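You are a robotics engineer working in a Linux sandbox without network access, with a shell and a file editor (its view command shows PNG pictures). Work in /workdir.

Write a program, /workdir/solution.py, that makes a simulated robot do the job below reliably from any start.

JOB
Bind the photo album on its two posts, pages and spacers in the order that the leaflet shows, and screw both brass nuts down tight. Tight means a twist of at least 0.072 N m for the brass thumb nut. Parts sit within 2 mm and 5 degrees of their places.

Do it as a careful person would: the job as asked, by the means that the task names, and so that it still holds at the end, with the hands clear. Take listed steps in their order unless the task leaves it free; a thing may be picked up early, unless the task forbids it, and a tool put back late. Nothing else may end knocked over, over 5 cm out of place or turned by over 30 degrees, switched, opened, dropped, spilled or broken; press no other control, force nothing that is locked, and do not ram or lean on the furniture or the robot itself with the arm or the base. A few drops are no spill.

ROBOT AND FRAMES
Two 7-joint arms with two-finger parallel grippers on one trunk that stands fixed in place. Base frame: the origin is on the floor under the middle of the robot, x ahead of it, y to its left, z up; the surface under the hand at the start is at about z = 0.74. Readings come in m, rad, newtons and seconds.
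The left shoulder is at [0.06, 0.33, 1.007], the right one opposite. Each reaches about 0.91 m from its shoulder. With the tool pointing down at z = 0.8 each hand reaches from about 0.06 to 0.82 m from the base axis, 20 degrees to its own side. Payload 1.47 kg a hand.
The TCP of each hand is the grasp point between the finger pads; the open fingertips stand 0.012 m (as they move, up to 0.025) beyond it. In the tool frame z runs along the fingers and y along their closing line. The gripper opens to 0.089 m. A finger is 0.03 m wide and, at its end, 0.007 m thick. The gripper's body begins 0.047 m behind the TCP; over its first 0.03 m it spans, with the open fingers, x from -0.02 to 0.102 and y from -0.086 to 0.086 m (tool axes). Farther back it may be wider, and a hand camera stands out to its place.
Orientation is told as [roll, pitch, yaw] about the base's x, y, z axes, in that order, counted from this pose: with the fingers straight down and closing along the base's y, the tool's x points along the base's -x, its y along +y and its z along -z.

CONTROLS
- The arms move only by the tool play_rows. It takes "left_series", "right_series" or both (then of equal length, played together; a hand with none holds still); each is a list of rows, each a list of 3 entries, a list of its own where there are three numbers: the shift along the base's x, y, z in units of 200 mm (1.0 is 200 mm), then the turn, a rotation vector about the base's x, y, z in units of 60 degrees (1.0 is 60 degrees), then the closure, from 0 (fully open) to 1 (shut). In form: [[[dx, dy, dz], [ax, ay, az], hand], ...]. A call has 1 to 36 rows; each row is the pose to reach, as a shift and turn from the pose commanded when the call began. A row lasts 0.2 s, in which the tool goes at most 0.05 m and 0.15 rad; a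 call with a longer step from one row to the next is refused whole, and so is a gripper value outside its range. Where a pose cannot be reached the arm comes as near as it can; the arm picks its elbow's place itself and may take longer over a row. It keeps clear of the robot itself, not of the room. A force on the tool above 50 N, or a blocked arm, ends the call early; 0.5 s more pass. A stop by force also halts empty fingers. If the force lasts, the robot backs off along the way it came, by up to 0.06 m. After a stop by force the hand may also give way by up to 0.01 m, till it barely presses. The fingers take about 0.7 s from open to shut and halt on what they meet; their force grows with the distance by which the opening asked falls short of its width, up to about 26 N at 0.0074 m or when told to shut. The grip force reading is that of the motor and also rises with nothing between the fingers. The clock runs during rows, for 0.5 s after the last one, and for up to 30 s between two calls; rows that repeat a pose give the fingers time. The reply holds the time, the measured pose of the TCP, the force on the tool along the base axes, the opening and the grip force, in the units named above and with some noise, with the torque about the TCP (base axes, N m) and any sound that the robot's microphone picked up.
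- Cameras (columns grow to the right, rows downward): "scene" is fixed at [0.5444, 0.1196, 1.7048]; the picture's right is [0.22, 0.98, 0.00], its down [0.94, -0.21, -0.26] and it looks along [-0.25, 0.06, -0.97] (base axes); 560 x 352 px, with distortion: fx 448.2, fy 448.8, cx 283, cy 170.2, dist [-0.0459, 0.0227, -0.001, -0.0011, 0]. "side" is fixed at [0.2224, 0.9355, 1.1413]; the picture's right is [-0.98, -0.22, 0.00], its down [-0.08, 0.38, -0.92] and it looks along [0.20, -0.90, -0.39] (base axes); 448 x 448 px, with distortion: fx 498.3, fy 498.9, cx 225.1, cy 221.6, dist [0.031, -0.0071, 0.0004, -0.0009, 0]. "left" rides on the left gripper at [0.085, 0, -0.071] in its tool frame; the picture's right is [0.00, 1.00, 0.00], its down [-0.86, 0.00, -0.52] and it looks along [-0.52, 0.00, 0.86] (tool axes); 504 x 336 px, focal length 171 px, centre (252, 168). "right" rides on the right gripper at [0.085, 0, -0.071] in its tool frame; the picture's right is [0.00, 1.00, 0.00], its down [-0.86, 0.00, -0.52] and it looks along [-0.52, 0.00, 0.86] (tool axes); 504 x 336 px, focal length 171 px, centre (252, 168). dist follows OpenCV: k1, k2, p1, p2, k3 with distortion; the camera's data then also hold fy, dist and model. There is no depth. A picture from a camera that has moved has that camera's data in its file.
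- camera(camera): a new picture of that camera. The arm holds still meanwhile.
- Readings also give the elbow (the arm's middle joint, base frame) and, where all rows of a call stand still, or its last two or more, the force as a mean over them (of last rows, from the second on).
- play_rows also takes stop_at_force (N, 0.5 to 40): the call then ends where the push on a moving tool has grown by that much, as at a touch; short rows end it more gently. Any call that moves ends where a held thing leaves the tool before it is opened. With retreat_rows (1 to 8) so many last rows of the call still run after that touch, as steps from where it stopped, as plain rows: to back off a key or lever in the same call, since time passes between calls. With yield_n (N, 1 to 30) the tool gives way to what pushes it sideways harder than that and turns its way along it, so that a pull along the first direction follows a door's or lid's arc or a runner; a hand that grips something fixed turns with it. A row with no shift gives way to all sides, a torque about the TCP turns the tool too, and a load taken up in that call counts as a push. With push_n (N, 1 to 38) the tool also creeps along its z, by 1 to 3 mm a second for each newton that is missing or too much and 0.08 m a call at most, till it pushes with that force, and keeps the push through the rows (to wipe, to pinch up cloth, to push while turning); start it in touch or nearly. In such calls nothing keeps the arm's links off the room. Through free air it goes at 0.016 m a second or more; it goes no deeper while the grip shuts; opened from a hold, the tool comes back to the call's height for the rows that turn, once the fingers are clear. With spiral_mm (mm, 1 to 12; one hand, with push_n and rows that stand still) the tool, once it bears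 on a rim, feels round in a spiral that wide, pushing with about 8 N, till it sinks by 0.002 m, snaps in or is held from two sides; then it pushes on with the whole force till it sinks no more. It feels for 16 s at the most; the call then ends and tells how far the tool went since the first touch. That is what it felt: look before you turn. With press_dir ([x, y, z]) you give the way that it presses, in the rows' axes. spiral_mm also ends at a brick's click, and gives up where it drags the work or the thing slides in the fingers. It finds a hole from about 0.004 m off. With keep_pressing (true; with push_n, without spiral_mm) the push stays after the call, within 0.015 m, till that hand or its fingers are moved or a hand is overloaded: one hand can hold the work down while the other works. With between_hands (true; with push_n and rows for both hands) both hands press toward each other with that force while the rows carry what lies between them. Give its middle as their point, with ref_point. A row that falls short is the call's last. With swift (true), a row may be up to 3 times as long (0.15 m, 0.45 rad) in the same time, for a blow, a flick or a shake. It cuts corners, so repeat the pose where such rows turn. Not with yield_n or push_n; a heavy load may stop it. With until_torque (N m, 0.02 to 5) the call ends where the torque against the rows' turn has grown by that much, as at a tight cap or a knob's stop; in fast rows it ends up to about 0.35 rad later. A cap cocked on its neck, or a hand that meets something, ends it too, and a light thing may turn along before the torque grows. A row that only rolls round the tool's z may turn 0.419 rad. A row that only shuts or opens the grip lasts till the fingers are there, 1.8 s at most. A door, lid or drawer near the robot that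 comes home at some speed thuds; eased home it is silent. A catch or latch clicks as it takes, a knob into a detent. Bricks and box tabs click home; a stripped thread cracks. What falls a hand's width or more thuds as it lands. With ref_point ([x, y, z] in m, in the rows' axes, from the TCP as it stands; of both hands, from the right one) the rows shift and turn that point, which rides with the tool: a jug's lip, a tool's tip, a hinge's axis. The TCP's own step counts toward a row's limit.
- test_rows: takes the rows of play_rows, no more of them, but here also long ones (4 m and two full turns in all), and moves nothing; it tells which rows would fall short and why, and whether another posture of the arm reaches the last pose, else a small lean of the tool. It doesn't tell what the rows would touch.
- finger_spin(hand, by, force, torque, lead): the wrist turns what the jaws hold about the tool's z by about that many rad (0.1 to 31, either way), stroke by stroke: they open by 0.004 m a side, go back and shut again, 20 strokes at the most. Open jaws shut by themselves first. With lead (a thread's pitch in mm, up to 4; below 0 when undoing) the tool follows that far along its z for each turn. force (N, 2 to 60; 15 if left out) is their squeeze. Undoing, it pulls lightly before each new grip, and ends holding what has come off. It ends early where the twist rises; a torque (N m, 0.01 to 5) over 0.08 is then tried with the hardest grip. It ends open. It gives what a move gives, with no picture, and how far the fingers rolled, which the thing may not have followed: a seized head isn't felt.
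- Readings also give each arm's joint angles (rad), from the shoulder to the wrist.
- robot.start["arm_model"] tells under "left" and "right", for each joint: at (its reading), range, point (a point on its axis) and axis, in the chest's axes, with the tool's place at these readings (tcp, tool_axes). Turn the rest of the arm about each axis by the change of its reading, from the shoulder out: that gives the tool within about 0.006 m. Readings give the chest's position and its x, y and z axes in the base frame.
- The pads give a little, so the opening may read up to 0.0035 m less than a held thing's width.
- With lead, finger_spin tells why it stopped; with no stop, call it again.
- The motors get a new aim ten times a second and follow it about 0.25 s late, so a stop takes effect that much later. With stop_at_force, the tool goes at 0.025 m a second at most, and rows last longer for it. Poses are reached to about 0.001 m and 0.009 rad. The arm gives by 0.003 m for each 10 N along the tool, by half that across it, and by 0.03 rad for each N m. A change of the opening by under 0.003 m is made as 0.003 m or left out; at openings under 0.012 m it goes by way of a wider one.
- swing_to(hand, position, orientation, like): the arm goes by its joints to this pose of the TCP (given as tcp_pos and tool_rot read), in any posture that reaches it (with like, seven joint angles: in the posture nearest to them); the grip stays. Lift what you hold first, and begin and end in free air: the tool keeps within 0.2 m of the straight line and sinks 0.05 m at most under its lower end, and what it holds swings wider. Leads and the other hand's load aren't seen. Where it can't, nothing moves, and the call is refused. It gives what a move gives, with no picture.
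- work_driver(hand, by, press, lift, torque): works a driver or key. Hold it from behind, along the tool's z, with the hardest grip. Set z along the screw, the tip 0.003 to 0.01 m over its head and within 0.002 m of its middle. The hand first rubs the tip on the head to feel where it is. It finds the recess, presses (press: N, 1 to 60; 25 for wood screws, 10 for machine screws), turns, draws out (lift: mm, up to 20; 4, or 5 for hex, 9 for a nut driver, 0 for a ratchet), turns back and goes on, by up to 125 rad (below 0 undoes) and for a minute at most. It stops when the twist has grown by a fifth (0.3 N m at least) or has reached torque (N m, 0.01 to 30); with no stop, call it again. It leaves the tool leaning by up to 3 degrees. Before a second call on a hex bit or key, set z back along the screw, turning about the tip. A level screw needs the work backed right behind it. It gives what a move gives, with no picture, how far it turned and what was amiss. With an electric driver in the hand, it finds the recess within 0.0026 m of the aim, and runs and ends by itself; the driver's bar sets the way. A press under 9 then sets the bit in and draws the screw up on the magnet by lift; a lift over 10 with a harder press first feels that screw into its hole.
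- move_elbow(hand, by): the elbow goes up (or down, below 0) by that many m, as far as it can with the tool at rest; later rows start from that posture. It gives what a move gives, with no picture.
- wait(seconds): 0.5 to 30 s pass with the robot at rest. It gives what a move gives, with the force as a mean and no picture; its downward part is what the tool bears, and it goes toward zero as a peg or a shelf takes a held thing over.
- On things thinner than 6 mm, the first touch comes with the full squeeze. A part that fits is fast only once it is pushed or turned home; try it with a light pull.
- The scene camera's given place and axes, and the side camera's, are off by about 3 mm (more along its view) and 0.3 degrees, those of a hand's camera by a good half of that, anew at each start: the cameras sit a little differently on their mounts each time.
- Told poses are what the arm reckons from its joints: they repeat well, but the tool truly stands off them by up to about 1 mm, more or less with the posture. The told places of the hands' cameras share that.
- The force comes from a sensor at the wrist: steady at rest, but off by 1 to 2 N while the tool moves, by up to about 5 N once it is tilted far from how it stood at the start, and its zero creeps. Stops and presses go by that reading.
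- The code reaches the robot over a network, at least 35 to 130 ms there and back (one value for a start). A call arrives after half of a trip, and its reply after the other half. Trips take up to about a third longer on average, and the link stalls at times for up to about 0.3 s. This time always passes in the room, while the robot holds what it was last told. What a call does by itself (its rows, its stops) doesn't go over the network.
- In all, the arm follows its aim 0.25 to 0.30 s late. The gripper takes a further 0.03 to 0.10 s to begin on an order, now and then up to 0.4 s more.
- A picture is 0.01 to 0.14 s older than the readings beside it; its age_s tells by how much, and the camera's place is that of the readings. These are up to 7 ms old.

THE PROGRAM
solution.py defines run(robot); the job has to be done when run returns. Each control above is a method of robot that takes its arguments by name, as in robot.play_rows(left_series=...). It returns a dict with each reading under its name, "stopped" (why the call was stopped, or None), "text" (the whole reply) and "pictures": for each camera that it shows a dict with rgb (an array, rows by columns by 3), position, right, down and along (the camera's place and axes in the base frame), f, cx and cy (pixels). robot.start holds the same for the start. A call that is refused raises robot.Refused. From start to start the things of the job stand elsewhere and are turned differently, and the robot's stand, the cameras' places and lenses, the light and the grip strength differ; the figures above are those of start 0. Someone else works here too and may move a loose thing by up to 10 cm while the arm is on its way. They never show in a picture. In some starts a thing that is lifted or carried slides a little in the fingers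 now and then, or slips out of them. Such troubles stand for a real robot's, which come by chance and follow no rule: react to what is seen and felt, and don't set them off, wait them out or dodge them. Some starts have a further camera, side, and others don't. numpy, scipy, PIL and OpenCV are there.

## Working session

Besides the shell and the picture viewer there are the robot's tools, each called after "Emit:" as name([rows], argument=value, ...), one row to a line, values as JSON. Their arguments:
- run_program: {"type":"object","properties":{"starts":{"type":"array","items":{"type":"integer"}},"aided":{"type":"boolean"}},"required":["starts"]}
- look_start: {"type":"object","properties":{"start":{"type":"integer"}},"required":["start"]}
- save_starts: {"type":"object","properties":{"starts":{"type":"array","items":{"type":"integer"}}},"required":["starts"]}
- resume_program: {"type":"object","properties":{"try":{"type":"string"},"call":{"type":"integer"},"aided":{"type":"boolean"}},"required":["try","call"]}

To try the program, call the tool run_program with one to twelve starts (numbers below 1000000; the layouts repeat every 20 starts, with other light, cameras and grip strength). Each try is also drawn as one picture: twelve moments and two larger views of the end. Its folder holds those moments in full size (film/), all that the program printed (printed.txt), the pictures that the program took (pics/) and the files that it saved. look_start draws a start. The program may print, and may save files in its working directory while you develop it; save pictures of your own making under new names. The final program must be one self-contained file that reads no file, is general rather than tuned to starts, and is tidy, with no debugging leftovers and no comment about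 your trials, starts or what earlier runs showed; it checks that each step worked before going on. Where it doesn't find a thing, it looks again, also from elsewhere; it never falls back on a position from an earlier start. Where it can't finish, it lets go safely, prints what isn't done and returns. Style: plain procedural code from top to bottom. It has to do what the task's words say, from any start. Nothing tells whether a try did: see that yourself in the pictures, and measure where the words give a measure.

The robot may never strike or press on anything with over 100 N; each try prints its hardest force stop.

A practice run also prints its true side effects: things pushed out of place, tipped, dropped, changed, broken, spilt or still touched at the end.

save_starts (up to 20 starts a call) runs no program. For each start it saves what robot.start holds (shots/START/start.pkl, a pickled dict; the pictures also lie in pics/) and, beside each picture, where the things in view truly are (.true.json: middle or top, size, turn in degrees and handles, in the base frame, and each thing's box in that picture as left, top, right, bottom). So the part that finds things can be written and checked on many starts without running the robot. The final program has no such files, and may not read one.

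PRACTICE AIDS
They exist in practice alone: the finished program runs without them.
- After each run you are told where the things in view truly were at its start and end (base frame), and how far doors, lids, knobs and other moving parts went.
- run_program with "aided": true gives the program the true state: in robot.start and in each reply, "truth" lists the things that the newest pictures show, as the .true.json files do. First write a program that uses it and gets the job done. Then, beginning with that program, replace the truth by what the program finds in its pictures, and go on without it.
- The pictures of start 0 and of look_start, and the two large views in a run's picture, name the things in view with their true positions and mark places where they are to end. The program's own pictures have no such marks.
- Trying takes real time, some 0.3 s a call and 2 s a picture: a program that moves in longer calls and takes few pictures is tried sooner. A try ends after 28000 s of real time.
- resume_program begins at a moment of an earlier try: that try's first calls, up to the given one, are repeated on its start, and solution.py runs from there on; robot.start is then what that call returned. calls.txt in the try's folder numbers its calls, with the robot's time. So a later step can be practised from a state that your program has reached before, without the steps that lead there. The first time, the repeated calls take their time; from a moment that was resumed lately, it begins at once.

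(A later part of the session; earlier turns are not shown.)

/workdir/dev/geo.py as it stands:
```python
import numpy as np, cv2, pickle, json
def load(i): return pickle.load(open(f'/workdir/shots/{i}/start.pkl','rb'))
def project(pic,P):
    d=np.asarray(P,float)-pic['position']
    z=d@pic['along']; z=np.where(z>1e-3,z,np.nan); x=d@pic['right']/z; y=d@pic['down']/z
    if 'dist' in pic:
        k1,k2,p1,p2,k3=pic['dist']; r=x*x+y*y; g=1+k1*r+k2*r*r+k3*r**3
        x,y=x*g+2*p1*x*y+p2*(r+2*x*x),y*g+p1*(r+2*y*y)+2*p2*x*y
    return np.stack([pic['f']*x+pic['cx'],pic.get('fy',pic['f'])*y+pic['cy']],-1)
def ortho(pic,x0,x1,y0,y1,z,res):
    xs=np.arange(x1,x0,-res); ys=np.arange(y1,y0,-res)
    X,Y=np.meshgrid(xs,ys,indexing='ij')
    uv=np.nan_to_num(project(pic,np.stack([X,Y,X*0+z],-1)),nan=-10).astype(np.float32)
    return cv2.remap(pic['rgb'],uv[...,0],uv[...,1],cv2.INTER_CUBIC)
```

```bash
cd /workdir && ls . src dev tmp runs && cat src/a_head.py src/b_arm.py
```

```text
.:
dev
pics
runs
shots
solution.py
src
start0
tmp

dev:
base.py
geo.py
kin.py
sheet.py

runs:
002_start4
003_start4
004_start2
004_start4
005_start0

src:
a_head.py
b_arm.py
c_see.py

tmp:
a.png
b.png
cal.py
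col.py
fing.py
k.py
mont.py
o.py
scene0.png
scene1.png
scene2.png
scene3.png
t1.py
tr.py
w.py
z.py
"""Bind the photo album: thread pages, spacers and cover on the two posts, then screw both nuts down."""
import cv2
import numpy as np
from scipy.ndimage import gaussian_filter1d
from scipy.spatial.transform import Rotation

MM = 0.001
PI = np.pi
HANDS = ("left", "right")
SIDE = {"left": 1, "right": -1}
UP = np.array([0.0, 0.0, 1.0])

# Heights in the base frame (m).
TABLE = 0.740
BOARD = TABLE + 8 * MM
RIBS = TABLE + 15.8 * MM
TRAVEL = TABLE + 0.085

# Sizes (mm). A flat part's frame lies midway between its holes or posts, on the plate's underside,
# with x towards the spine and z up.
PAGES = ("blue", "red", "orange", "green")
TAB = {"blue": 21, "red": 7, "orange": -7, "green": -21}
PLATE = {
    "page": dict(x=(-105, 11), half=28, thick=2.5, under=0, grip=-12),
    "spacer": dict(x=(-11, 11), half=28, thick=3, under=0, grip=0),
    "cover": dict(x=(-105, 11), half=28, thick=4, under=3, grip=-12),
    "back": dict(x=(-107, 13), half=30, thick=4, under=0, grip=-40),
}
POST_Y, POST_RADIUS, POST_TOP, HOLE_RADIUS = 18, 2.35, 40, 3
NUT_RADIUS, NUT_HEIGHT = 7.5, 13
BOARD_HALF = (140, 125)
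FULL_GAP = 88.9

# Hue, its tolerance (degrees) and the range of saturation, after white balance.
COLOURS = {
    "teal": (185, 13, 0.20, 0.70),
    "blue": (208, 12, 0.25, 0.70),
    "red": (7, 13, 0.40, 0.90),
    "orange": (32, 13, 0.48, 0.90),
    "green": (101, 20, 0.27, 0.60),
    "tan": (37, 10, 0.25, 0.50),
    "pink": (348, 16, 0.30, 0.80),
    "brass": (44, 12, 0.54, 1.10),
    "plain": (0, 999, -1.0, 0.21),
}

# What the program knows: the robot, its last readings, the commanded poses and the things seen.
state = {}


class Failed(Exception):
    """A step that could not be done."""


# ---------------------------------------------------------------- geometry

def wrap(angle):
    return (angle + PI) % (2 * PI) - PI


def rotation(vector):
    return Rotation.from_rotvec(vector).as_matrix()


def frame(position, axes=np.eye(3)):
    pose = np.eye(4)
    pose[:3, :3], pose[:3, 3] = axes, position
    return pose


def flat(position, yaw):
    return frame(position, rotation(yaw * UP))


def place_of(pose, millimetres):
    """Points given in mm in a thing's frame, in m in the base frame."""
    return np.asarray(millimetres, float) * MM @ pose[:3, :3].T + pose[:3, 3]


def yaw_of(pose):
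    return np.arctan2(-pose[0, 1], pose[1, 1])


def lean_of(pose):
    return np.arccos(np.clip(abs(pose[2, 2]), 0, 1))


def apart(a, b):
    """Horizontal distance between two places."""
    return np.hypot(a[0] - b[0], a[1] - b[1])


def kind_of(part):
    return "page" if part in PAGES else part


def colour_of(part):
    return {"spacer": "tan", "cover": "teal", "back": "teal"}.get(part, part)


# ---------------------------------------------------------------- arms

def tool(position, yaw, tilt=0.0):
    """A tool pose: fingers down, turned by yaw, and leaning by tilt so that its camera rises."""
    return frame(position, Rotation.from_euler("yz", [tilt, yaw]).as_matrix() @ np.diag([-1.0, 1.0, -1.0]))


def finger_length(gap):
    """How far (mm) the fingertips stand beyond the TCP at an opening (mm)."""
    return np.sqrt(55 ** 2 - (gap / 2 - 9) ** 2) - 29.8


def read(reply):
    state["now"] = reply
    return reply


def measured(hand):
    now = state["now"]
    axes = Rotation.from_euler("xyz", now[hand + "_tool_rot"]).as_matrix() @ np.diag([-1.0, 1.0, -1.0])
    return frame(now[hand + "_tcp_pos"], axes)


def opening(hand):
    return state["now"][hand + "_width"] / MM


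def shoulder(hand):
    return np.array(state["model"][hand]["point"][0]) + state["now"]["chest position"]


def reach(hand, position):
    return apart(shoulder(hand), position)


def bearing(hand, position):
    """The angle by which the arm has to swing inward to point at a place."""
    offset = position - shoulder(hand)
    return -SIDE[hand] * np.arctan2(offset[1], offset[0])


def wrist_angle(hand, pose):
    """The last joint's angle at a pose, with the elbow straight above the arm."""
    return wrap(bearing(hand, pose[:3, 3]) - PI + SIDE[hand] * yaw_of(pose))


def forward(hand, joints):
    """The tool's pose, and each joint's point and axis."""
    model = state["model"][hand]
    link, points, axes = frame(state["now"]["chest position"]), [], []
    for point, axis, angle in zip(np.array(model["point"]), np.array(model["axis"]), joints - model["at"]):
        axis = axis / np.linalg.norm(axis)
        points.append(place_of(link, point / MM))
        axes.append(link[:3, :3] @ axis)
        turn = rotation(axis * angle)
        link = link @ frame(point - turn @ point, turn)
    return link @ frame(model["tcp"], np.array(model["tool_axes"]).T), np.array(points), np.array(axes)


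def posture(hand, pose):
    """Joint angles that reach a pose with the elbow up, away from the wall; None if there are none."""
    joints = np.array([bearing(hand, pose[:3, 3]), 0.3, 0, 1.8, 0, 1.0, wrist_angle(hand, pose)])
    free = [0, 1, 3, 4, 5, 6]
    for _ in range(60):
        at, points, axes = forward(hand, joints)
        turn = Rotation.from_matrix(pose[:3, :3] @ at[:3, :3].T).as_rotvec()
        error = np.r_[pose[:3, 3] - at[:3, 3], 0.3 * turn]
        if np.linalg.norm(error) < 0.3 * MM:
            return joints
        jacobian = np.vstack([np.cross(axes, at[:3, 3] - points).T, 0.3 * axes.T])[:, free]
        step = jacobian.T @ np.linalg.solve(jacobian @ jacobian.T + 1e-4 * np.eye(6), error)
        joints[free] += step / max(1, np.abs(step).max() / 0.4)
    return None


def margin(hand, pose):
    """How far (rad) the arm is from its joints' ends and from being stretched straight at a pose."""
    joints = posture(hand, pose)
    if joints is None:
        return -1.0
    low, high = np.array(state["model"][hand]["range"]).T
    return min((joints - low).min(), (high - joints).min(), joints[3] - 0.6)


def swing(hand, pose):
    """Go through free air to a pose, in the posture with the elbow up."""
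    joints = posture(hand, pose)
    if joints is None:
        raise Failed("a pose is out of the %s arm's reach" % hand)
    angles = Rotation.from_matrix(pose[:3, :3] @ np.diag([-1.0, 1.0, -1.0])).as_euler("xyz")
    reply = read(state["robot"].swing_to(hand=hand, position=pose[:3, 3].tolist(), orientation=angles.tolist(),
                                         like=joints.tolist()))
    state["aim"][hand] = measured(hand) if reply["stopped"] else pose


def play(hand, poses, **options):
    """Play rows through the given tool poses. Returns why they were stopped, or None."""
    start, closure = state["aim"][hand], float(np.clip(1 - state["gap"][hand] / FULL_GAP, 0, 1))
    rows = [[((pose[:3, 3] - start[:3, 3]) / 0.2).tolist(),
             (Rotation.from_matrix(pose[:3, :3] @ start[:3, :3].T).as_rotvec() / (PI / 3)).tolist(), closure]
            for pose in poses]
    stopped = read(state["robot"].play_rows(**{hand + "_series": rows}, **options))["stopped"]
    way = poses[-1][:3, 3] - start[:3, 3]
    if not stopped:
        state["aim"][hand] = poses[-1]
    elif "row's line" in stopped and np.linalg.norm(way) > 0.1 * MM:
        share = (measured(hand)[:3, 3] - start[:3, 3]) @ way / (way @ way)
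        state["aim"][hand] = frame(start[:3, 3] + share * way, start[:3, :3])
    else:
        state["aim"][hand] = measured(hand)
    return stopped


def move(hand, goal, step=30, rest=1, **options):
    """Move straight to a pose by step mm a row, turning the way that the wrist's range allows."""
    start = state["aim"][hand]
    shift = goal[:3, 3] - start[:3, 3]
    wrist = state["now"][hand + "_joint angles"][6] + bearing(hand, goal[:3, 3]) - bearing(hand, start[:3, 3])
    spin = wrap(yaw_of(goal) - yaw_of(start))
    if abs(wrist + SIDE[hand] * spin) > PI + 0.15 and abs(spin) > 0.3:
        spin -= 2 * PI * np.sign(spin)
    bend = Rotation.from_matrix(rotation(-spin * UP) @ goal[:3, :3] @ start[:3, :3].T).as_rotvec()
    count = int(max(np.linalg.norm(shift) / (step * MM), np.hypot(spin, np.linalg.norm(bend)) / 0.14)) + 1
    poses = [frame(start[:3, 3] + share * shift, rotation(share * spin * UP) @ rotation(share * bend) @ start[:3, :3])
             for share in np.arange(1, count + 1) / count]
    batch = 20 if abs(spin) > 2.8 else 32
    for first in range(0, count, batch):
        stopped = play(hand, poses[first:first + batch] + [goal] * (rest if first + batch >= count else 0), **options)
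        if stopped:
            return stopped
    return None


def at_height(pose, z):
    return frame([pose[0, 3], pose[1, 3], z], pose[:3, :3])


def rise(hand, z=TRAVEL, step=20):
    if state["aim"][hand][2, 3] < z - 0.5 * MM:
        move(hand, at_height(state["aim"][hand], z), step=step, rest=0)


def lower(hand, z, step, force=3.0):
    """Go straight down, gently. Returns why that was stopped, or None."""
    return move(hand, at_height(state["aim"][hand], z), step=step, stop_at_force=force)


def settle(hand, goal):
    """Go to a pose and trim away what the motors' dead band leaves of the sideways error."""
    stopped = move(hand, goal, step=10, rest=2)
    for _ in range(4):
        error = (goal[:3, 3] - measured(hand)[:3, 3]) * [1, 1, 0]
        if stopped or np.linalg.norm(error) < 0.35 * MM:
            break
        stopped = play(hand, [frame(0.7 * error) @ state["aim"][hand]] * 2)
    return stopped


def set_gap(hand, gap):
    """Open or shut the fingers to a gap (mm) and return the opening reached."""
    state["gap"][hand] = gap
    play(hand, [state["aim"][hand]] * 3)
    return opening(hand)


def park(hand):
    """Take a hand up and out of the other one's way."""
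    rise(hand)
    goal = tool([0.42, 0.46 if hand == "left" else -0.20, TABLE + 0.17], PI)
    if np.linalg.norm(goal - state["aim"][hand]) > 0.01:
        move(hand, goal, step=45, rest=0)


def travel(hand, goal):
    """Take an empty, open hand over everything on the table to a pose."""
    other = HANDS[1 - HANDS.index(hand)]
    if apart(state["aim"][other][:3, 3], goal[:3, 3]) < 0.36:
        park(other)
    state["gap"][hand] = FULL_GAP
    if apart(state["aim"][hand][:3, 3], goal[:3, 3]) > 0.01 or abs(wrap(yaw_of(goal) - yaw_of(state["aim"][hand]))) > 0.1:
        rise(hand)
        move(hand, at_height(goal, max(goal[2, 3], TRAVEL)), step=45, rest=0)
    if abs(state["now"][hand + "_joint angles"][2]) > 0.45:
        swing(hand, at_height(goal, max(goal[2, 3], TRAVEL + 0.02)))
    move(hand, goal, rest=2)


def nearer_hand(position):
    """The hand for which a place lies best: not stretched out, and not folded up."""
    return min(HANDS, key=lambda hand: abs(reach(hand, position) - 0.42))
```

```bash
cd /workdir && cat src/c_see.py && cat tmp/t1.py && cat dev/sheet.py tmp/tr.py && cat solution.py
```

```text
# ---------------------------------------------------------------- pictures

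def project(pic, points):
    offset = np.asarray(points, float) - pic["position"]
    depth = np.maximum(offset @ pic["along"], 1e-3)
    x, y = np.clip(offset @ pic["right"] / depth, -4, 4), np.clip(offset @ pic["down"] / depth, -4, 4)
    if "dist" in pic:
        k1, k2, p1, p2, k3 = pic["dist"]
        r = x * x + y * y
        gain = 1 + k1 * r + k2 * r ** 2 + k3 * r ** 3
        x, y = x * gain + 2 * p1 * x * y + p2 * (r + 2 * x * x), y * gain + p1 * (r + 2 * y * y) + 2 * p2 * x * y
    return np.stack([pic["f"] * x + pic["cx"] - 0.5, pic.get("fy", pic["f"]) * y + pic["cy"] - 0.5], -1)


def sample(image, pixels, method=cv2.INTER_LINEAR):
    """An image's values at a two-dimensional array of pixel places; zero outside it."""
    pixels = np.float32(pixels)
    return cv2.remap(image, pixels[..., 0], pixels[..., 1], method)


def grid(centre, half, z, cell):
    """A level grid of points about a centre; rows run along y and columns along x."""
    x, y = (centre[k] + np.arange(-half[k], half[k], cell) for k in (0, 1))
    return np.stack(np.broadcast_arrays(x[None, :], y[:, None], z), -1)


def free_view(pic, pose, gap):
    """A mask of the pixels of a hand's picture that its own gripper does not hide."""
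    mask = np.ones(pic["rgb"].shape[:2], np.float32)
    mask[292:] = 0
    tip, inner = finger_length(gap), gap / 2
    for side in (1, -1):
        for near, far in (((inner - 0.3, inner + 9, tip), (inner - 0.3, inner + 15, tip - 36)),
                          ((inner - 2, inner + 22, tip - 28), (20, 75, -45))):
            corners = [(x, side * y, z) for *ys, z in (near, far) for y in ys for x in (-16, 17)]
            cv2.fillConvexPoly(mask, cv2.convexHull(np.int32(np.round(project(pic, place_of(pose, corners))))), 0)
    return cv2.erode(mask, np.ones((3, 3)))


def white_balance(pic):
    """Gains that give the table, the commonest pale surface in the work area, its grey-green."""
    colours = sample(pic["image"], project(pic, grid((0.48, 0.1), (0.16, 0.6), TABLE, 5 * MM))).reshape(-1, 3)
    pale = (colours.min(1) > 45) & (colours.max(1) < 245) & (np.ptp(colours, axis=1) < 0.3 * colours.max(1))
    colours = colours[pale]
    if len(colours) < 100:
        return np.ones(3)
    greenness = colours[:, 1] / colours[:, 0]
    table = np.median(colours[greenness > np.median(greenness)], 0)
    return table.mean() / table * [0.985, 1.06, 0.955]


def prepare(camera, reply):
    """A reply's picture with its camera's place corrected, a mask of the free view, and hue and saturation."""
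    pic = dict(reply["pictures"][camera], camera=camera, like={})
    pic["image"] = np.float32(pic["rgb"])
    pic["free"] = np.ones(pic["rgb"].shape[:2], np.float32)
    if camera in HANDS:
        pic["tool"] = measured(camera)
        pic["position"] = pic["position"] + pic["tool"][:3, :3] @ state["mount"].get(camera, np.zeros(3))
        pic["free"] = free_view(pic, pic["tool"], opening(camera))
    if camera not in state["balance"]:
        state["balance"][camera] = white_balance(pic)
    balanced = cv2.GaussianBlur(pic["image"], (0, 0), 0.6) * np.float32(state["balance"][camera] / 255)
    pic["hsv"] = cv2.cvtColor(balanced, cv2.COLOR_RGB2HSV)
    return pic


def look(camera):
    return prepare(camera, read(state["robot"].camera(camera=camera)))


def likeness(pic, colour):
    """For each pixel, from 0 to 1, how well it matches one of the COLOURS."""
    if colour not in pic["like"]:
        hue, saturation, value = np.moveaxis(pic["hsv"], 2, 0)
        middle, spread, low, high = COLOURS[colour]
        terms = (2 - np.abs((hue - middle + 180) % 360 - 180) / spread * 1.5, (saturation - low) / 0.08 + 0.5,
                 (high - saturation) / 0.08 + 0.5, (value - 0.04) / 0.05)
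        pic["like"][colour] = np.float32(np.prod(np.clip(terms, 0, 1), 0))
    return pic["like"][colour]


# ---------------------------------------------------------------- finding things roughly: templates

def template(part):
    """Patches (colour, x range, y range, weight) in a part's frame; a perfect match scores about 1."""
    plate, colour = PLATE[kind_of(part)], colour_of(part)
    (tail, head), half = plate["x"], plate["half"]
    if part in PAGES:
        tail = -22
    patches = [(colour, tail + 1, head - 1, 1 - half, half - 1, 0.7 if part in PAGES else 1.0),
               (colour, head + 1.5, head + 6, -half, half, -0.25),
               (colour, tail, head, half + 1.5, half + 6, -0.25), (colour, tail, head, -half - 6, -half - 1.5, -0.25)]
    if part in PAGES:
        return patches + [(colour, -114, -106, TAB[part] - 5, TAB[part] + 5, 0.2), ("plain", -99, -27, -22, 22, -0.25),
                          ("plain", -26, -22.5, -25, 25, 0.15), ("plain", -100, -26, 23, 26, 0.05),
                          ("plain", -100, -26, -26, -23, 0.05)]
    patches.append((colour, tail - 6, tail - 1.5, -half, half, -0.25))
    if part == "cover":
        patches += [("pink", -50, -38, -7, 7, 0.2), ("teal", -84, -72, -19, 19, -0.4)]
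    if part == "back":
        patches += [("pink", -60, -34, -7, 7, -0.6), ("plain", -84, -10, -19, 19, -1.0)]
    return patches


def match(pic, patches, layer, points, yaws):
    """The best score, and its yaw, of a template laid at each point of a grid."""
    cell = (points[0, 1, 0] - points[0, 0, 0]) / MM
    pixels = project(pic, points)
    free = sample(pic["free"], pixels)
    size = int(np.hypot(np.abs([p[1:3] for p in patches]).max(), np.abs([p[3:5] for p in patches]).max()) / cell) + 1
    steps = np.arange(-size, size + 1) * cell
    layers = {name: sample(layer(pic, name), pixels) * free for name in {p[0] for p in patches}}
    scores = np.zeros((len(yaws),) + free.shape, np.float32)
    for score, yaw in zip(scores, yaws):
        x = steps[None, :] * np.cos(yaw) + steps[:, None] * np.sin(yaw)
        y = steps[:, None] * np.cos(yaw) - steps[None, :] * np.sin(yaw)
        for name, values in layers.items():
            kernel = np.zeros(x.shape, np.float32)
            for _, x0, x1, y0, y1, weight in (p for p in patches if p[0] == name):
                inside = (np.clip(np.minimum(x - x0, x1 - x) / cell + 0.5, 0, 1)
                          * np.clip(np.minimum(y - y0, y1 - y) / cell + 0.5, 0, 1))
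                kernel += weight * inside / inside.sum()
            score += cv2.filter2D(values, -1, kernel, borderType=cv2.BORDER_CONSTANT)
    return scores.max(0), np.asarray(yaws)[scores.argmax(0)]


def search(pic, part, z, centre=(0.48, 0.1), half=(0.3, 0.56), cell=2.5 * MM, yaws=None):
    """The likeliest poses of a part that lies at height z, each with its score, the best first."""
    if yaws is None:
        yaws = np.radians(np.arange(-90, 90, 7.5) if part in ("spacer", "back") else np.arange(-180, 180, 7.5))
    points = grid(centre, half, z + PLATE[kind_of(part)]["thick"] * MM, cell)
    score, yaw = match(pic, template(part), likeness, points, yaws)
    found = []
    while len(found) < 5 and score.max() > 0.35:
        best = np.unravel_index(score.argmax(), score.shape)
        found.append((float(score[best]), flat([*points[best][:2], z], yaw[best])))
        score[np.linalg.norm(points - points[best], axis=2) < 0.022] = 0
    return found


# ---------------------------------------------------------------- finding things exactly: edges

def line(a, b, outward, count):
    """Edge samples along a line: rows of point (mm), direction and outward direction."""
    a, b = np.array(a, float), np.array(b, float)
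    points = a + (b - a) * (np.arange(count)[:, None] + 0.5) / count
    return np.hstack([points, np.tile(np.r_[(b - a) / np.linalg.norm(b - a), outward], (count, 1))])


def arc(centre, radius, angles):
    outward = np.stack([np.cos(angles), np.sin(angles), 0 * angles], 1)
    return np.hstack([centre + radius * outward, np.cross(UP, outward), outward])


def plate_edges(part, eye):
    """The outline of a part's plain plate as seen from eye (mm, in its frame)."""
    plate = PLATE[kind_of(part)]
    (tail, head), half, top = plate["x"], plate["half"], plate["thick"]
    z = -plate["under"] if eye[0] > head else top
    edges = [line((head, 4 - half, z), (head, half - 4, z), (1, 0, 0), 20)]
    if part in PAGES:
        edges.append(line((-22.5, -22, top), (-22.5, 22, top), (-1, 0, 0), 1)[:0])
        tail = -23
    else:
        z = 0 if eye[0] < tail else top
        edges.append(line((tail, 4 - half, z), (tail, half - 4, z), (-1, 0, 0), 16))
    for side in (1, -1):
        z = 0 if side * eye[1] > half else top
        edges.append(line((tail + 3, side * half, z), (head - 3, side * half, z), (0, side, 0), 8 + (head - tail) // 6))
    return np.vstack(edges)


def hole_edges(part):
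    top = PLATE[kind_of(part)]["thick"]
    return np.vstack([arc((0, side * POST_Y, top), HOLE_RADIUS, np.arange(12) * PI / 6) for side in (1, -1)])


def post_edges(eye, bottom):
    """The outlines of both posts, from a height (mm) up to their tips."""
    edges = []
    for side in (1, -1):
        centre = np.array([0, side * POST_Y, 0])
        facing = np.arctan2(eye[1] - centre[1], eye[0] - centre[0])
        for outward in (np.array([-np.sin(facing), np.cos(facing), 0]) * way for way in (1, -1)):
            foot = centre + POST_RADIUS * outward
            edges.append(line(foot + bottom * UP, foot + (POST_TOP - 1) * UP, outward, 8))
        edges.append(arc(centre + (POST_TOP - 1) * UP, POST_RADIUS, facing + PI + np.linspace(-1.1, 1.1, 5)))
    return np.vstack(edges)


def find_edges(pic, pose, edges, span, colour):
    """Search span pixels across each edge: for where a colour ends, or without one for the sharpest change.

    Returns the pixel found, the edge's normal in the picture, and whether it is in view and was found.
    """
    pixels = project(pic, place_of(pose, edges[:, :3]))
    along = project(pic, place_of(pose, edges[:, :3] + 0.1 * edges[:, 3:6])) - pixels
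    normal = along[:, ::-1] * [1, -1] / (np.linalg.norm(along, axis=1, keepdims=True) + 1e-9)
    outward = project(pic, place_of(pose, edges[:, :3] + 0.1 * edges[:, 6:9])) - pixels
    normal *= np.where((normal * outward).sum(1) < 0, -1, 1)[:, None]
    steps = np.arange(-span - 2, span + 2.01, 0.25)
    path = pixels[:, None] + normal[:, None] * steps[None, :, None]
    if colour:
        slope = -gaussian_filter1d(sample(likeness(pic, colour), path), 4, axis=1, order=1, mode="nearest") * 30
    else:
        slope = gaussian_filter1d(sample(pic["image"], path, cv2.INTER_CUBIC), 2.5, axis=1, order=1, mode="nearest")
        slope = np.linalg.norm(slope, axis=2)
    peak = (slope * (1 - 0.3 * (steps / span) ** 2))[:, 8:-8].argmax(1) + 8
    before, top, after = (slope[np.arange(len(peak)), peak + k] for k in (-1, 0, 1))
    offset = steps[peak] + 0.25 * np.clip((before - after) / (2 * (before - 2 * top + after) - 1e-9), -2, 2)
    seen = sample(pic["free"], path[:, [len(steps) // 2 - 6, len(steps) // 2 + 6]]).min(1) > 0.99
    return pixels + normal * offset[:, None], normal, seen, seen & (top > 1.0) & (peak > 8) & (peak < len(steps) - 9)


def fit(pics, pose, edges_from, spread, spans, colour=None):
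    """Move a pose till the edges that edges_from(eye) lists lie on those in the pictures.

    spread tells how far it may be off: x, y, z in mm and three turns in degrees, in its own frame.
    Returns the pose and the share of the edges in view that agree with it.
    """
    def moved(change):
        return pose @ frame(change[:3] * MM, rotation(np.radians(change[3:])))

    def misses(change):
        return np.concatenate([((project(pic, place_of(moved(change), edges[:, :3])) - pixel) * normal).sum(1)[found]
                               for pic, edges, (pixel, normal, _, found) in views])

    change, prior = np.zeros(6), 1 / np.square(np.maximum(spread, 1e-3))
    for span in spans:
        views = []
        for pic in pics:
            edges = edges_from(place_of(np.linalg.inv(moved(change)), pic["position"] / MM) / MM)
            views.append((pic, edges, find_edges(pic, moved(change), edges, span, colour)))
        for _ in range(3):
            miss = misses(change)
            jacobian = np.stack([(misses(change + 0.01 * axis) - miss) / 0.01 for axis in np.eye(6)], 1)
            weighted = jacobian.T / (1 + (miss / (0.25 * span)) ** 2)
            change -= np.linalg.solve(weighted @ jacobian + np.diag(prior), weighted @ miss + prior * change)
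    seen = sum(view[2][2].sum() for view in views)
    return moved(change), (np.abs(misses(change)) < 0.9).sum() / max(seen, 0.5 * sum(len(view[1]) for view in views))


def calibrate(hand, pic):
    """Find how the camera sits on its mount from where it sees the open fingers."""
    edges = np.vstack([edge for side in (1, -1) for edge in (
        line((14.6, side * 52.3, 9.5), (14.6, side * 52.3, -3), (0, side, 0), 10),
        line((10.6, side * 44.8, 11.05), (-11.8, side * 44.8, 11.05), (0, -side, 0), 14),
        line((-14.8, side * 44.8, 8), (-14.8, side * 44.8, -17), (0, -side, 0), 12),
        line((14.6, side * 47.3, 11.05), (14.6, side * 51.3, 11.05), (0, 0, 1), 3))])
    nominal = frame(pic["position"], pic["tool"][:3, :3]) @ frame([-0.085, 0, 0.071])
    whole = dict(pic, free=np.ones_like(pic["free"]))
    fingers, share = fit([whole], nominal, lambda eye: edges, (3, 3, 3, 0, 0, 0), (7, 5, 3, 2, 1.5, 1.5))
    if share > 0.75:
        state["mount"][hand] = -(np.linalg.inv(nominal) @ fingers)[:3, 3]
    return share > 0.75


def fit_plate(pic, part, pose, spread):
    """A flat part's exact pose from a rough one, and how well the picture agrees."""
    def with_holes(eye):
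        return np.vstack([plate_edges(part, eye), hole_edges(part)])

    pose, rough = fit([pic], pose, lambda eye: plate_edges(part, eye), spread, (8, 5, 3), colour_of(part))
    outline = (lambda eye: plate_edges(part, eye)) if part == "back" else with_holes
    pose, share = fit([pic], pose, outline, np.minimum(spread, 2), (2, 1.5, 1.5))
    return pose, min(share, rough + 0.3)


import sys,time; sys.path.insert(0,'dev'); sys.path.insert(0,'tmp')
from geo import load; from tr import truth
for f in ('a_head','b_arm','c_see'): exec(open(f'src/{f}.py').read())
import pickle
np.set_printoptions(precision=2,suppress=True,linewidth=200)
NAME={'blue':'lake page','red':'poppies page','orange':'sunset page','green':'daisies page','spacer':'spacer strip','cover':'album cover','back':'album back'}
def tpose(t,part):
    off={'page':52,'spacer':0,'cover':47,'back':47}[kind_of(part)]
    T=flat(t['centre'],np.radians(t['yaw']+90)); return flat(place_of(T,(off,0,0)),yaw_of(T))
if __name__=='__main__':
  for st in (2,4):
    PP=pickle.load(open(f'runs/004_start{st}/pics.pkl','rb')); tr=PP[0]['truth']; s=load(st)
    state.update(mount={},balance={},now=s)
    for h in HANDS:
        print(calibrate(h,prepare(h,s)),state['mount'][h]*1e3,state['balance'][h])
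    def get(k):
        state['now']=PP[k]['state']; return prepare(PP[k]['cam'],{'pictures':{PP[k]['cam']:PP[k]['pic']}})
    for part in NAME:
        for k in (1,2,3):
            pic=get(k); t0=time.time(); F=search(pic,part,TABLE if part=='back' else RIBS)
            print(part,k,'%.2fs'%(time.time()-t0),[(round(sc,2),round(min(apart(p[:3,3],tpose(t,part)[:3,3]) for t in tr if t['name']==NAME[part])*1e3),round(np.degrees(yaw_of(p)))) for sc,p in F])
    for k,part in ((14,'blue'),(15,'orange'),(16,'red'),(17,'green'),(28,'cover'),(29,'spacer'),(20,'back'),(18,'back')):
        pic=get(k); T=tpose([t for t in tr if t['name']==NAME[part]][0],part); T[2,3]=TABLE if part=='back' else RIBS
        p,q=fit_plate(pic,part,T@flat([0.002,-0.002,0.001],0.04),(4,4,4,0,0,5))
        d=np.linalg.inv(T)@p; print(part,d[:3,3]*1e3,np.degrees(yaw_of(d)).round(2),round(q,2))
import sys,pickle,cv2,numpy as np
def sheet(ims,cols,out,scale=1.0):
    ims=[cv2.resize(i,None,fx=scale,fy=scale,interpolation=cv2.INTER_CUBIC if scale>1 else cv2.INTER_AREA) for i in ims]
    H=max(i.shape[0] for i in ims);W=max(i.shape[1] for i in ims)
    ims=[np.pad(i,((0,H-i.shape[0]),(0,W-i.shape[1]),(0,0))) for i in ims]
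    while len(ims)%cols: ims.append(ims[0]*0)
    cv2.imwrite(out,np.vstack([np.hstack(ims[k:k+cols]) for k in range(0,len(ims),cols)])[...,::-1])
if __name__=='__main__':
    P=pickle.load(open(sys.argv[1]+'/pics.pkl','rb'))
    idx=eval(sys.argv[2]); 
    ims=[]
    for i in idx:
        im=P[i]['pic']['rgb'].copy(); cv2.putText(im,f"{i} {P[i]['tag']}",(3,330),0,0.4,(255,255,0),1); ims.append(im)
    sheet(ims,int(sys.argv[3]),'/workdir/tmp/a.png',float(sys.argv[4]))
import pickle,json
def load(i): return pickle.load(open(f'/workdir/shots/{i}/start.pkl','rb'))
def truth(i):
    s=load(i);T={}
    for c in s['pictures']:
        for k,t in enumerate(json.load(open(f'/workdir/shots/{i}/pics/000_{c}.true.json'))['things']):
            T[(t['name'],tuple(t['centre']))]=t
    return [T[k] for k in sorted(T)]
if __name__=='__main__':
  for i in range(20):
    T=truth(i)
    def g(n): return [ (*t['centre'][:2],t['yaw']) for t in T if t['name']==n]
    print(i,'back',g('album back'),'cb',g('album cover board'),'pb',g('album page board'),'lf',g('photo album leaflet'),'lake',g('lake page'))
    print('      nuts',[(t['centre'],t['tilt'],t['yaw']) for t in T if 'nut' in t['name']], set(t['name'] for t in T)-set(t['name'] for t in truth(0)),len(T))
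import numpy as np, cv2, pickle, time
from scipy.spatial.transform import Rotation as Rot
R0=np.diag([-1.,1,-1])
S={}
def rot_of(rpy): return Rot.from_euler('xyz',rpy).as_matrix()@R0
def down(yaw=0,pitch=0,roll=0): return rot_of([roll,pitch,yaw])
def upd(r):
    S.update({k:v for k,v in r.items() if k!='pictures'}); return r
def pose(h): return np.array(S[h+'_tcp_pos']),rot_of(S[h+'_tool_rot'])
GR={'left':0.,'right':0.}
def move(robot,h,p=None,R=None,grip=None,step=0.04,rstep=0.14,hold=1,**kw):
    p0,Ra=pose(h)
    p=p0 if p is None else np.array(p,float); R=Ra if R is None else R
    if grip is not None: GR[h]=grip
    d=p-p0; w=Rot.from_matrix(R@Ra.T).as_rotvec()
    n=max(1,int(np.ceil(max(np.linalg.norm(d)/step,np.linalg.norm(w)/rstep))))
    rows=[[(d*k/n/0.2).tolist(),(w*k/n/(np.pi/3)).tolist(),GR[h]] for k in range(1,n+1)]
    rows+= [rows[-1]]*hold
    return upd(getattr(robot,'play_rows')(**{h+'_series':rows},**kw))
PICS=[]
def snap(robot,c,tag=''):
    r=upd(robot.camera(camera=c)); pic=r['pictures'][c]
    PICS.append(dict(tag=tag,cam=c,pic=pic,state=dict(S)))
    pickle.dump(PICS,open('pics.pkl','wb'))
    return pic
def find(tr,name): return [t for t in tr if t['name']==name]
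def plan(h,p,R,j3=0.0):
    m=S['arm_model'][h]
    az=np.arctan2((0.33-p[1]) if h=='left' else (p[1]+0.33),p[0]-0.06)
    yaw=np.arctan2(-R[1,0],-R[0,0])
    j7=(az-np.pi+(yaw if h=='left' else -yaw)+np.pi)%(2*np.pi)-np.pi
    return inverse(m,np.array(p,float),R,[az,0.3,j3,1.8,0,1.0,j7])
def swing(robot,h,p,R,j3=0.0):
    q=plan(h,p,R,j3)
    return upd(robot.swing_to(hand=h,position=list(map(float,p)),orientation=Rot.from_matrix(R@R0).as_euler('xyz').tolist(),like=q.tolist()))
def brief(h,tag=''):
    print(f"{S['clock']:.1f} {tag} {h} p{S[h+'_tcp_pos']} r{S[h+'_tool_rot']} F{S[h+'_ft_force']} T{S[h+'_wrist_torque']} w{S[h+'_width']} g{S[h+'_grasp_force']} q{S[h+'_joint angles']} stop:{S['stopped']}")
    for l in S['text'].split('\n'):
        if not l.startswith(('left_','right_','chest','clock','stops so','left joints','right joints')): print('    >',l)
def forward(model, q):
    """Tool place, tool axes, and the point and axis of every joint, in the base frame."""
    R, t = np.eye(3), np.array(S["chest position"], float)
    points, axes = [], []
    for p, a, angle in zip(np.array(model["point"]), np.array(model["axis"]), np.asarray(q) - model["at"]):
        a = a / np.linalg.norm(a)
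        points.append(R @ p + t)
        axes.append(R @ a)
        turn = cv2.Rodrigues(a * angle)[0]
        R, t = R @ turn, t + R @ (p - turn @ p)
    return R @ model["tcp"] + t, R @ np.array(model["tool_axes"]).T, np.array(points), np.array(axes)


def inverse(model, p, R, q, free=(0, 1, 3, 4, 5, 6)):
    q = np.array(q, float); free=list(free)
    for _ in range(40):
        tcp, axes_now, points, axes = forward(model, q)
        err = np.r_[p - tcp, 0.3 * cv2.Rodrigues(R @ axes_now.T)[0].ravel()]
        if np.linalg.norm(err) < 2e-4:
            return q
        J = np.vstack([np.cross(axes, tcp - points).T, 0.3 * axes.T])[:, free]
        step = J.T @ np.linalg.solve(J @ J.T + 1e-4 * np.eye(6), err)
        q[free] += step * min(1, 0.4 / np.abs(step).max())
    return None
def rel(robot,h,d,n=1,hold=1,**kw):
    rows=[[(np.array(d)*k/n/0.2).tolist(),[0,0,0],GR[h]] for k in range(1,n+1)]; rows+=[rows[-1]]*hold
    return upd(robot.play_rows(**{h+'_series':rows},**kw))
def run(robot):
    upd(robot.start); tr=robot.start['truth']
    pi=np.pi
    swing(robot,'left',[0.45,0.2,0.95],down(pi))
    move(robot,'left',[0.45,0.2,0.85]); 
    p0=pose('left')[0]; c=np.zeros(3)
    def step(d,**k):
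        nonlocal c
        rel(robot,'left',np.array(d)*1e-3,**k); c=c+d
        print('cmd',c.round(2),'err',((pose('left')[0]-p0)*1e3-c).round(2),S['left_tool_rot'],S['clock'])
    for i in range(6): step([0.2,0,0])
    for i in range(6): step([-0.2,0,0])
    for i in range(5): step([0,0.3,0])
    for i in range(5): step([0,-0.3,0])
    for i in range(8): step([0,0,-2.])
    for i in range(2): step([0,0,0],hold=4)
    for i in range(4): step([0,0,4.],n=4,hold=0)
    for i in range(3): step([25.,0,0],n=2,hold=0); step([0,0,0],hold=0); step([-25.,0,0],n=2,hold=2)
```

View /workdir/start0/pics/000_scene.png

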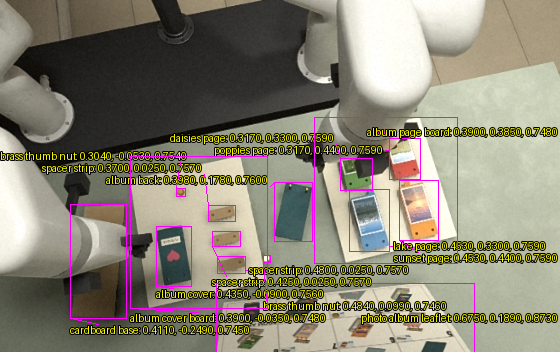

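```bash
cd /workdir && python3 dev/sheet.py runs/004_start2 "[1,2,3,14,18,20,21,24,25,26,27,29]" 3 1.0 && python3 tmp/tr.py | head -60
```

```text
0 back [(0.398, 0.178, 65.0)] cb [(0.39, -0.035, -90.0)] pb [(0.39, 0.385, -90.0)] lf [(0.675, 0.189, -97.0)] lake [(0.453, 0.33, -90.0)]
      nuts [([0.304, -0.053, 0.754], 0, -146.0), ([0.484, 0.099, 0.746], 0, -150.0)] set() 15
1 back [(0.465, 0.07, 167.0)] cb [(0.446, -0.137, -90.0)] pb [(0.44, 0.285, -90.0)] lf [(0.744, 0.009, -99.0)] lake [(0.503, 0.23, -90.0)]
      nuts [([0.337, -0.159, 0.754], 0, 176.0), ([0.372, -0.239, 0.754], 0, 34.0)] set() 15
2 back [(0.516, 0.128, 28.0)] cb [(0.49, -0.085, -90.0)] pb [(0.49, 0.335, -90.0)] lf [(0.817, 0.067, -106.0)] lake [(0.553, 0.28, -90.0)]
      nuts [([0.328, -0.087, 0.746], 180, 35.0), ([0.621, 0.036, 0.754], 0, -89.0)] set() 15
3 back [(0.415, 0.168, -61.0)] cb [(0.407, -0.036, -88.0)] pb [(0.39, 0.385, -90.0)] lf [(0.713, 0.217, -87.0)] lake [(0.453, 0.33, -90.0)]
      nuts [([0.299, -0.132, 0.754], 0, -87.0), ([0.346, -0.123, 0.754], 0, 176.0)] set() 15
4 back [(0.567, 0.129, -54.0)] cb [(0.554, -0.086, -91.0)] pb [(0.54, 0.335, -90.0)] lf [(0.855, 0.218, -103.0)] lake [(0.603, 0.28, -90.0)]
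      nuts [([0.403, -0.121, 0.747], 87, -81.0), ([0.475, -0.07, 0.754], 0, -179.0)] set() 15
5 back [(0.45, 0.171, 42.0)] cb [(0.446, -0.039, -89.0)] pb [(0.44, 0.385, -90.0)] lf [(0.757, 0.08, -105.0)] lake [(0.503, 0.33, -90.0)]
      nuts [([0.314, 0.024, 0.754], 0, -80.0), ([0.361, -0.16, 0.754], 0, -138.0)] set() 15
6 back [(0.383, 0.179, -123.0)] cb [(0.39, -0.035, -90.0)] pb [(0.39, 0.385, -90.0)] lf [(0.712, 0.139, -81.0)] lake [(0.453, 0.33, -90.0)]
      nuts [([0.308, -0.039, 0.754], 0, -5.0), ([0.339, 0.012, 0.754], 0, 92.0)] set() 15
7 back [(0.442, 0.12, -83.0)] cb [(0.491, -0.086, -87.0)] pb [(0.49, 0.335, -90.0)] lf [(0.776, 0.136, -89.0)] lake [(0.553, 0.28, -90.0)]
      nuts [([0.432, -0.174, 0.754], 0, -129.0), ([0.536, -0.083, 0.754], 0, 169.0)] set() 15
8 back [(0.535, 0.196, -98.0)] cb [(0.49, -0.035, -90.0)] pb [(0.49, 0.385, -90.0)] lf [(0.784, 0.092, -94.0)] lake [(0.553, 0.33, -90.0)]
      nuts [([0.378, -0.158, 0.754], 0, -140.0), ([0.487, -0.033, 0.754], 0, 131.0)] set() 15
9 back [(0.48, 0.055, 80.0)] cb [(0.44, -0.135, -90.0)] pb [(0.44, 0.285, -90.0)] lf [(0.72, 0.016, -89.0)] lake [(0.503, 0.23, -90.0)]
      nuts [([0.328, -0.095, 0.754], 0, 142.0), ([0.379, -0.282, 0.746], 180, -167.0)] set() 15
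10 back [(0.379, 0.067, -118.0)] cb [(0.44, -0.135, -90.0)] pb [(0.463, 0.289, -87.0)] lf [(0.745, 0.147, -97.0)] lake [(0.529, 0.237, -87.0)]
      nuts [([0.305, -0.252, 0.754], 0, -122.0), ([0.563, 0.001, 0.747], 87, 7.0)] set() 15
11 back [(0.548, 0.169, 151.0)] cb [(0.49, -0.035, -90.0)] pb [(0.49, 0.385, -90.0)] lf [] lake [(0.553, 0.33, -90.0)]
      nuts [([0.352, 0.098, 0.746], 0, 16.0), ([0.43, -0.126, 0.754], 0, 15.0)] set() 14
12 back [(0.56, 0.223, 62.0)] cb [(0.538, 0.011, -87.0)] pb [(0.54, 0.435, -90.0)] lf [(0.819, 0.135, -87.0)] lake [(0.603, 0.38, -90.0)]
      nuts [([0.463, 0.021, 0.754], 0, 135.0), ([0.576, -0.107, 0.754], 0, 64.0)] set() 15
13 back [(0.413, 0.068, -91.0)] cb [(0.49, -0.135, -90.0)] pb [(0.49, 0.285, -90.0)] lf [] lake [(0.553, 0.23, -90.0)]
      nuts [([0.353, -0.032, 0.754], 0, -152.0), ([0.36, -0.166, 0.754], 0, -66.0)] set() 14
14 back [(0.423, 0.039, 114.0)] cb [(0.44, -0.185, -90.0)] pb [(0.44, 0.235, -90.0)] lf [(0.767, 0.028, -106.0)] lake [(0.503, 0.18, -90.0)]
      nuts [([0.29, -0.208, 0.746], 0, -121.0), ([0.293, -0.297, 0.746], 0, 26.0)] set() 15
15 back [(0.367, 0.122, 105.0)] cb [(0.44, -0.085, -90.0)] pb [(0.44, 0.335, -90.0)] lf [(0.778, 0.158, -89.0)] lake [(0.503, 0.28, -90.0)]
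      nuts [([0.326, -0.029, 0.754], 0, -95.0), ([0.461, -0.192, 0.754], 0, 126.0)] set() 15
16 back [(0.475, 0.123, -98.0)] cb [(0.49, -0.085, -90.0)] pb [(0.49, 0.335, -90.0)] lf [(0.776, 0.051, -86.0)] lake [(0.553, 0.28, -90.0)]
      nuts [([0.327, -0.137, 0.746], 180, 146.0), ([0.405, -0.168, 0.754], 0, 60.0)] set() 15
17 back [(0.341, 0.025, 18.0)] cb [(0.39, -0.185, -90.0)] pb [(0.39, 0.235, -90.0)] lf [(0.716, -0.04, -90.0)] lake [(0.453, 0.18, -90.0)]
      nuts [([0.42, -0.32, 0.746], 0, 138.0), ([0.426, -0.175, 0.754], 0, -164.0)] set() 15
18 back [(0.418, 0.17, 56.0)] cb [(0.499, -0.04, -92.0)] pb [(0.49, 0.385, -90.0)] lf [] lake [(0.553, 0.33, -90.0)]
      nuts [([0.364, 0.086, 0.754], 0, 27.0), ([0.438, 0.043, 0.754], 0, -11.0)] set() 14
19 back [(0.438, 0.122, -19.0)] cb [(0.39, -0.085, -90.0)] pb [(0.39, 0.335, -90.0)] lf [(0.672, 0.159, -87.0)] lake [(0.453, 0.28, -90.0)]
      nuts [([0.292, -0.232, 0.746], 180, 34.0), ([0.349, -0.151, 0.754], 0, 134.0)] set() 15
```

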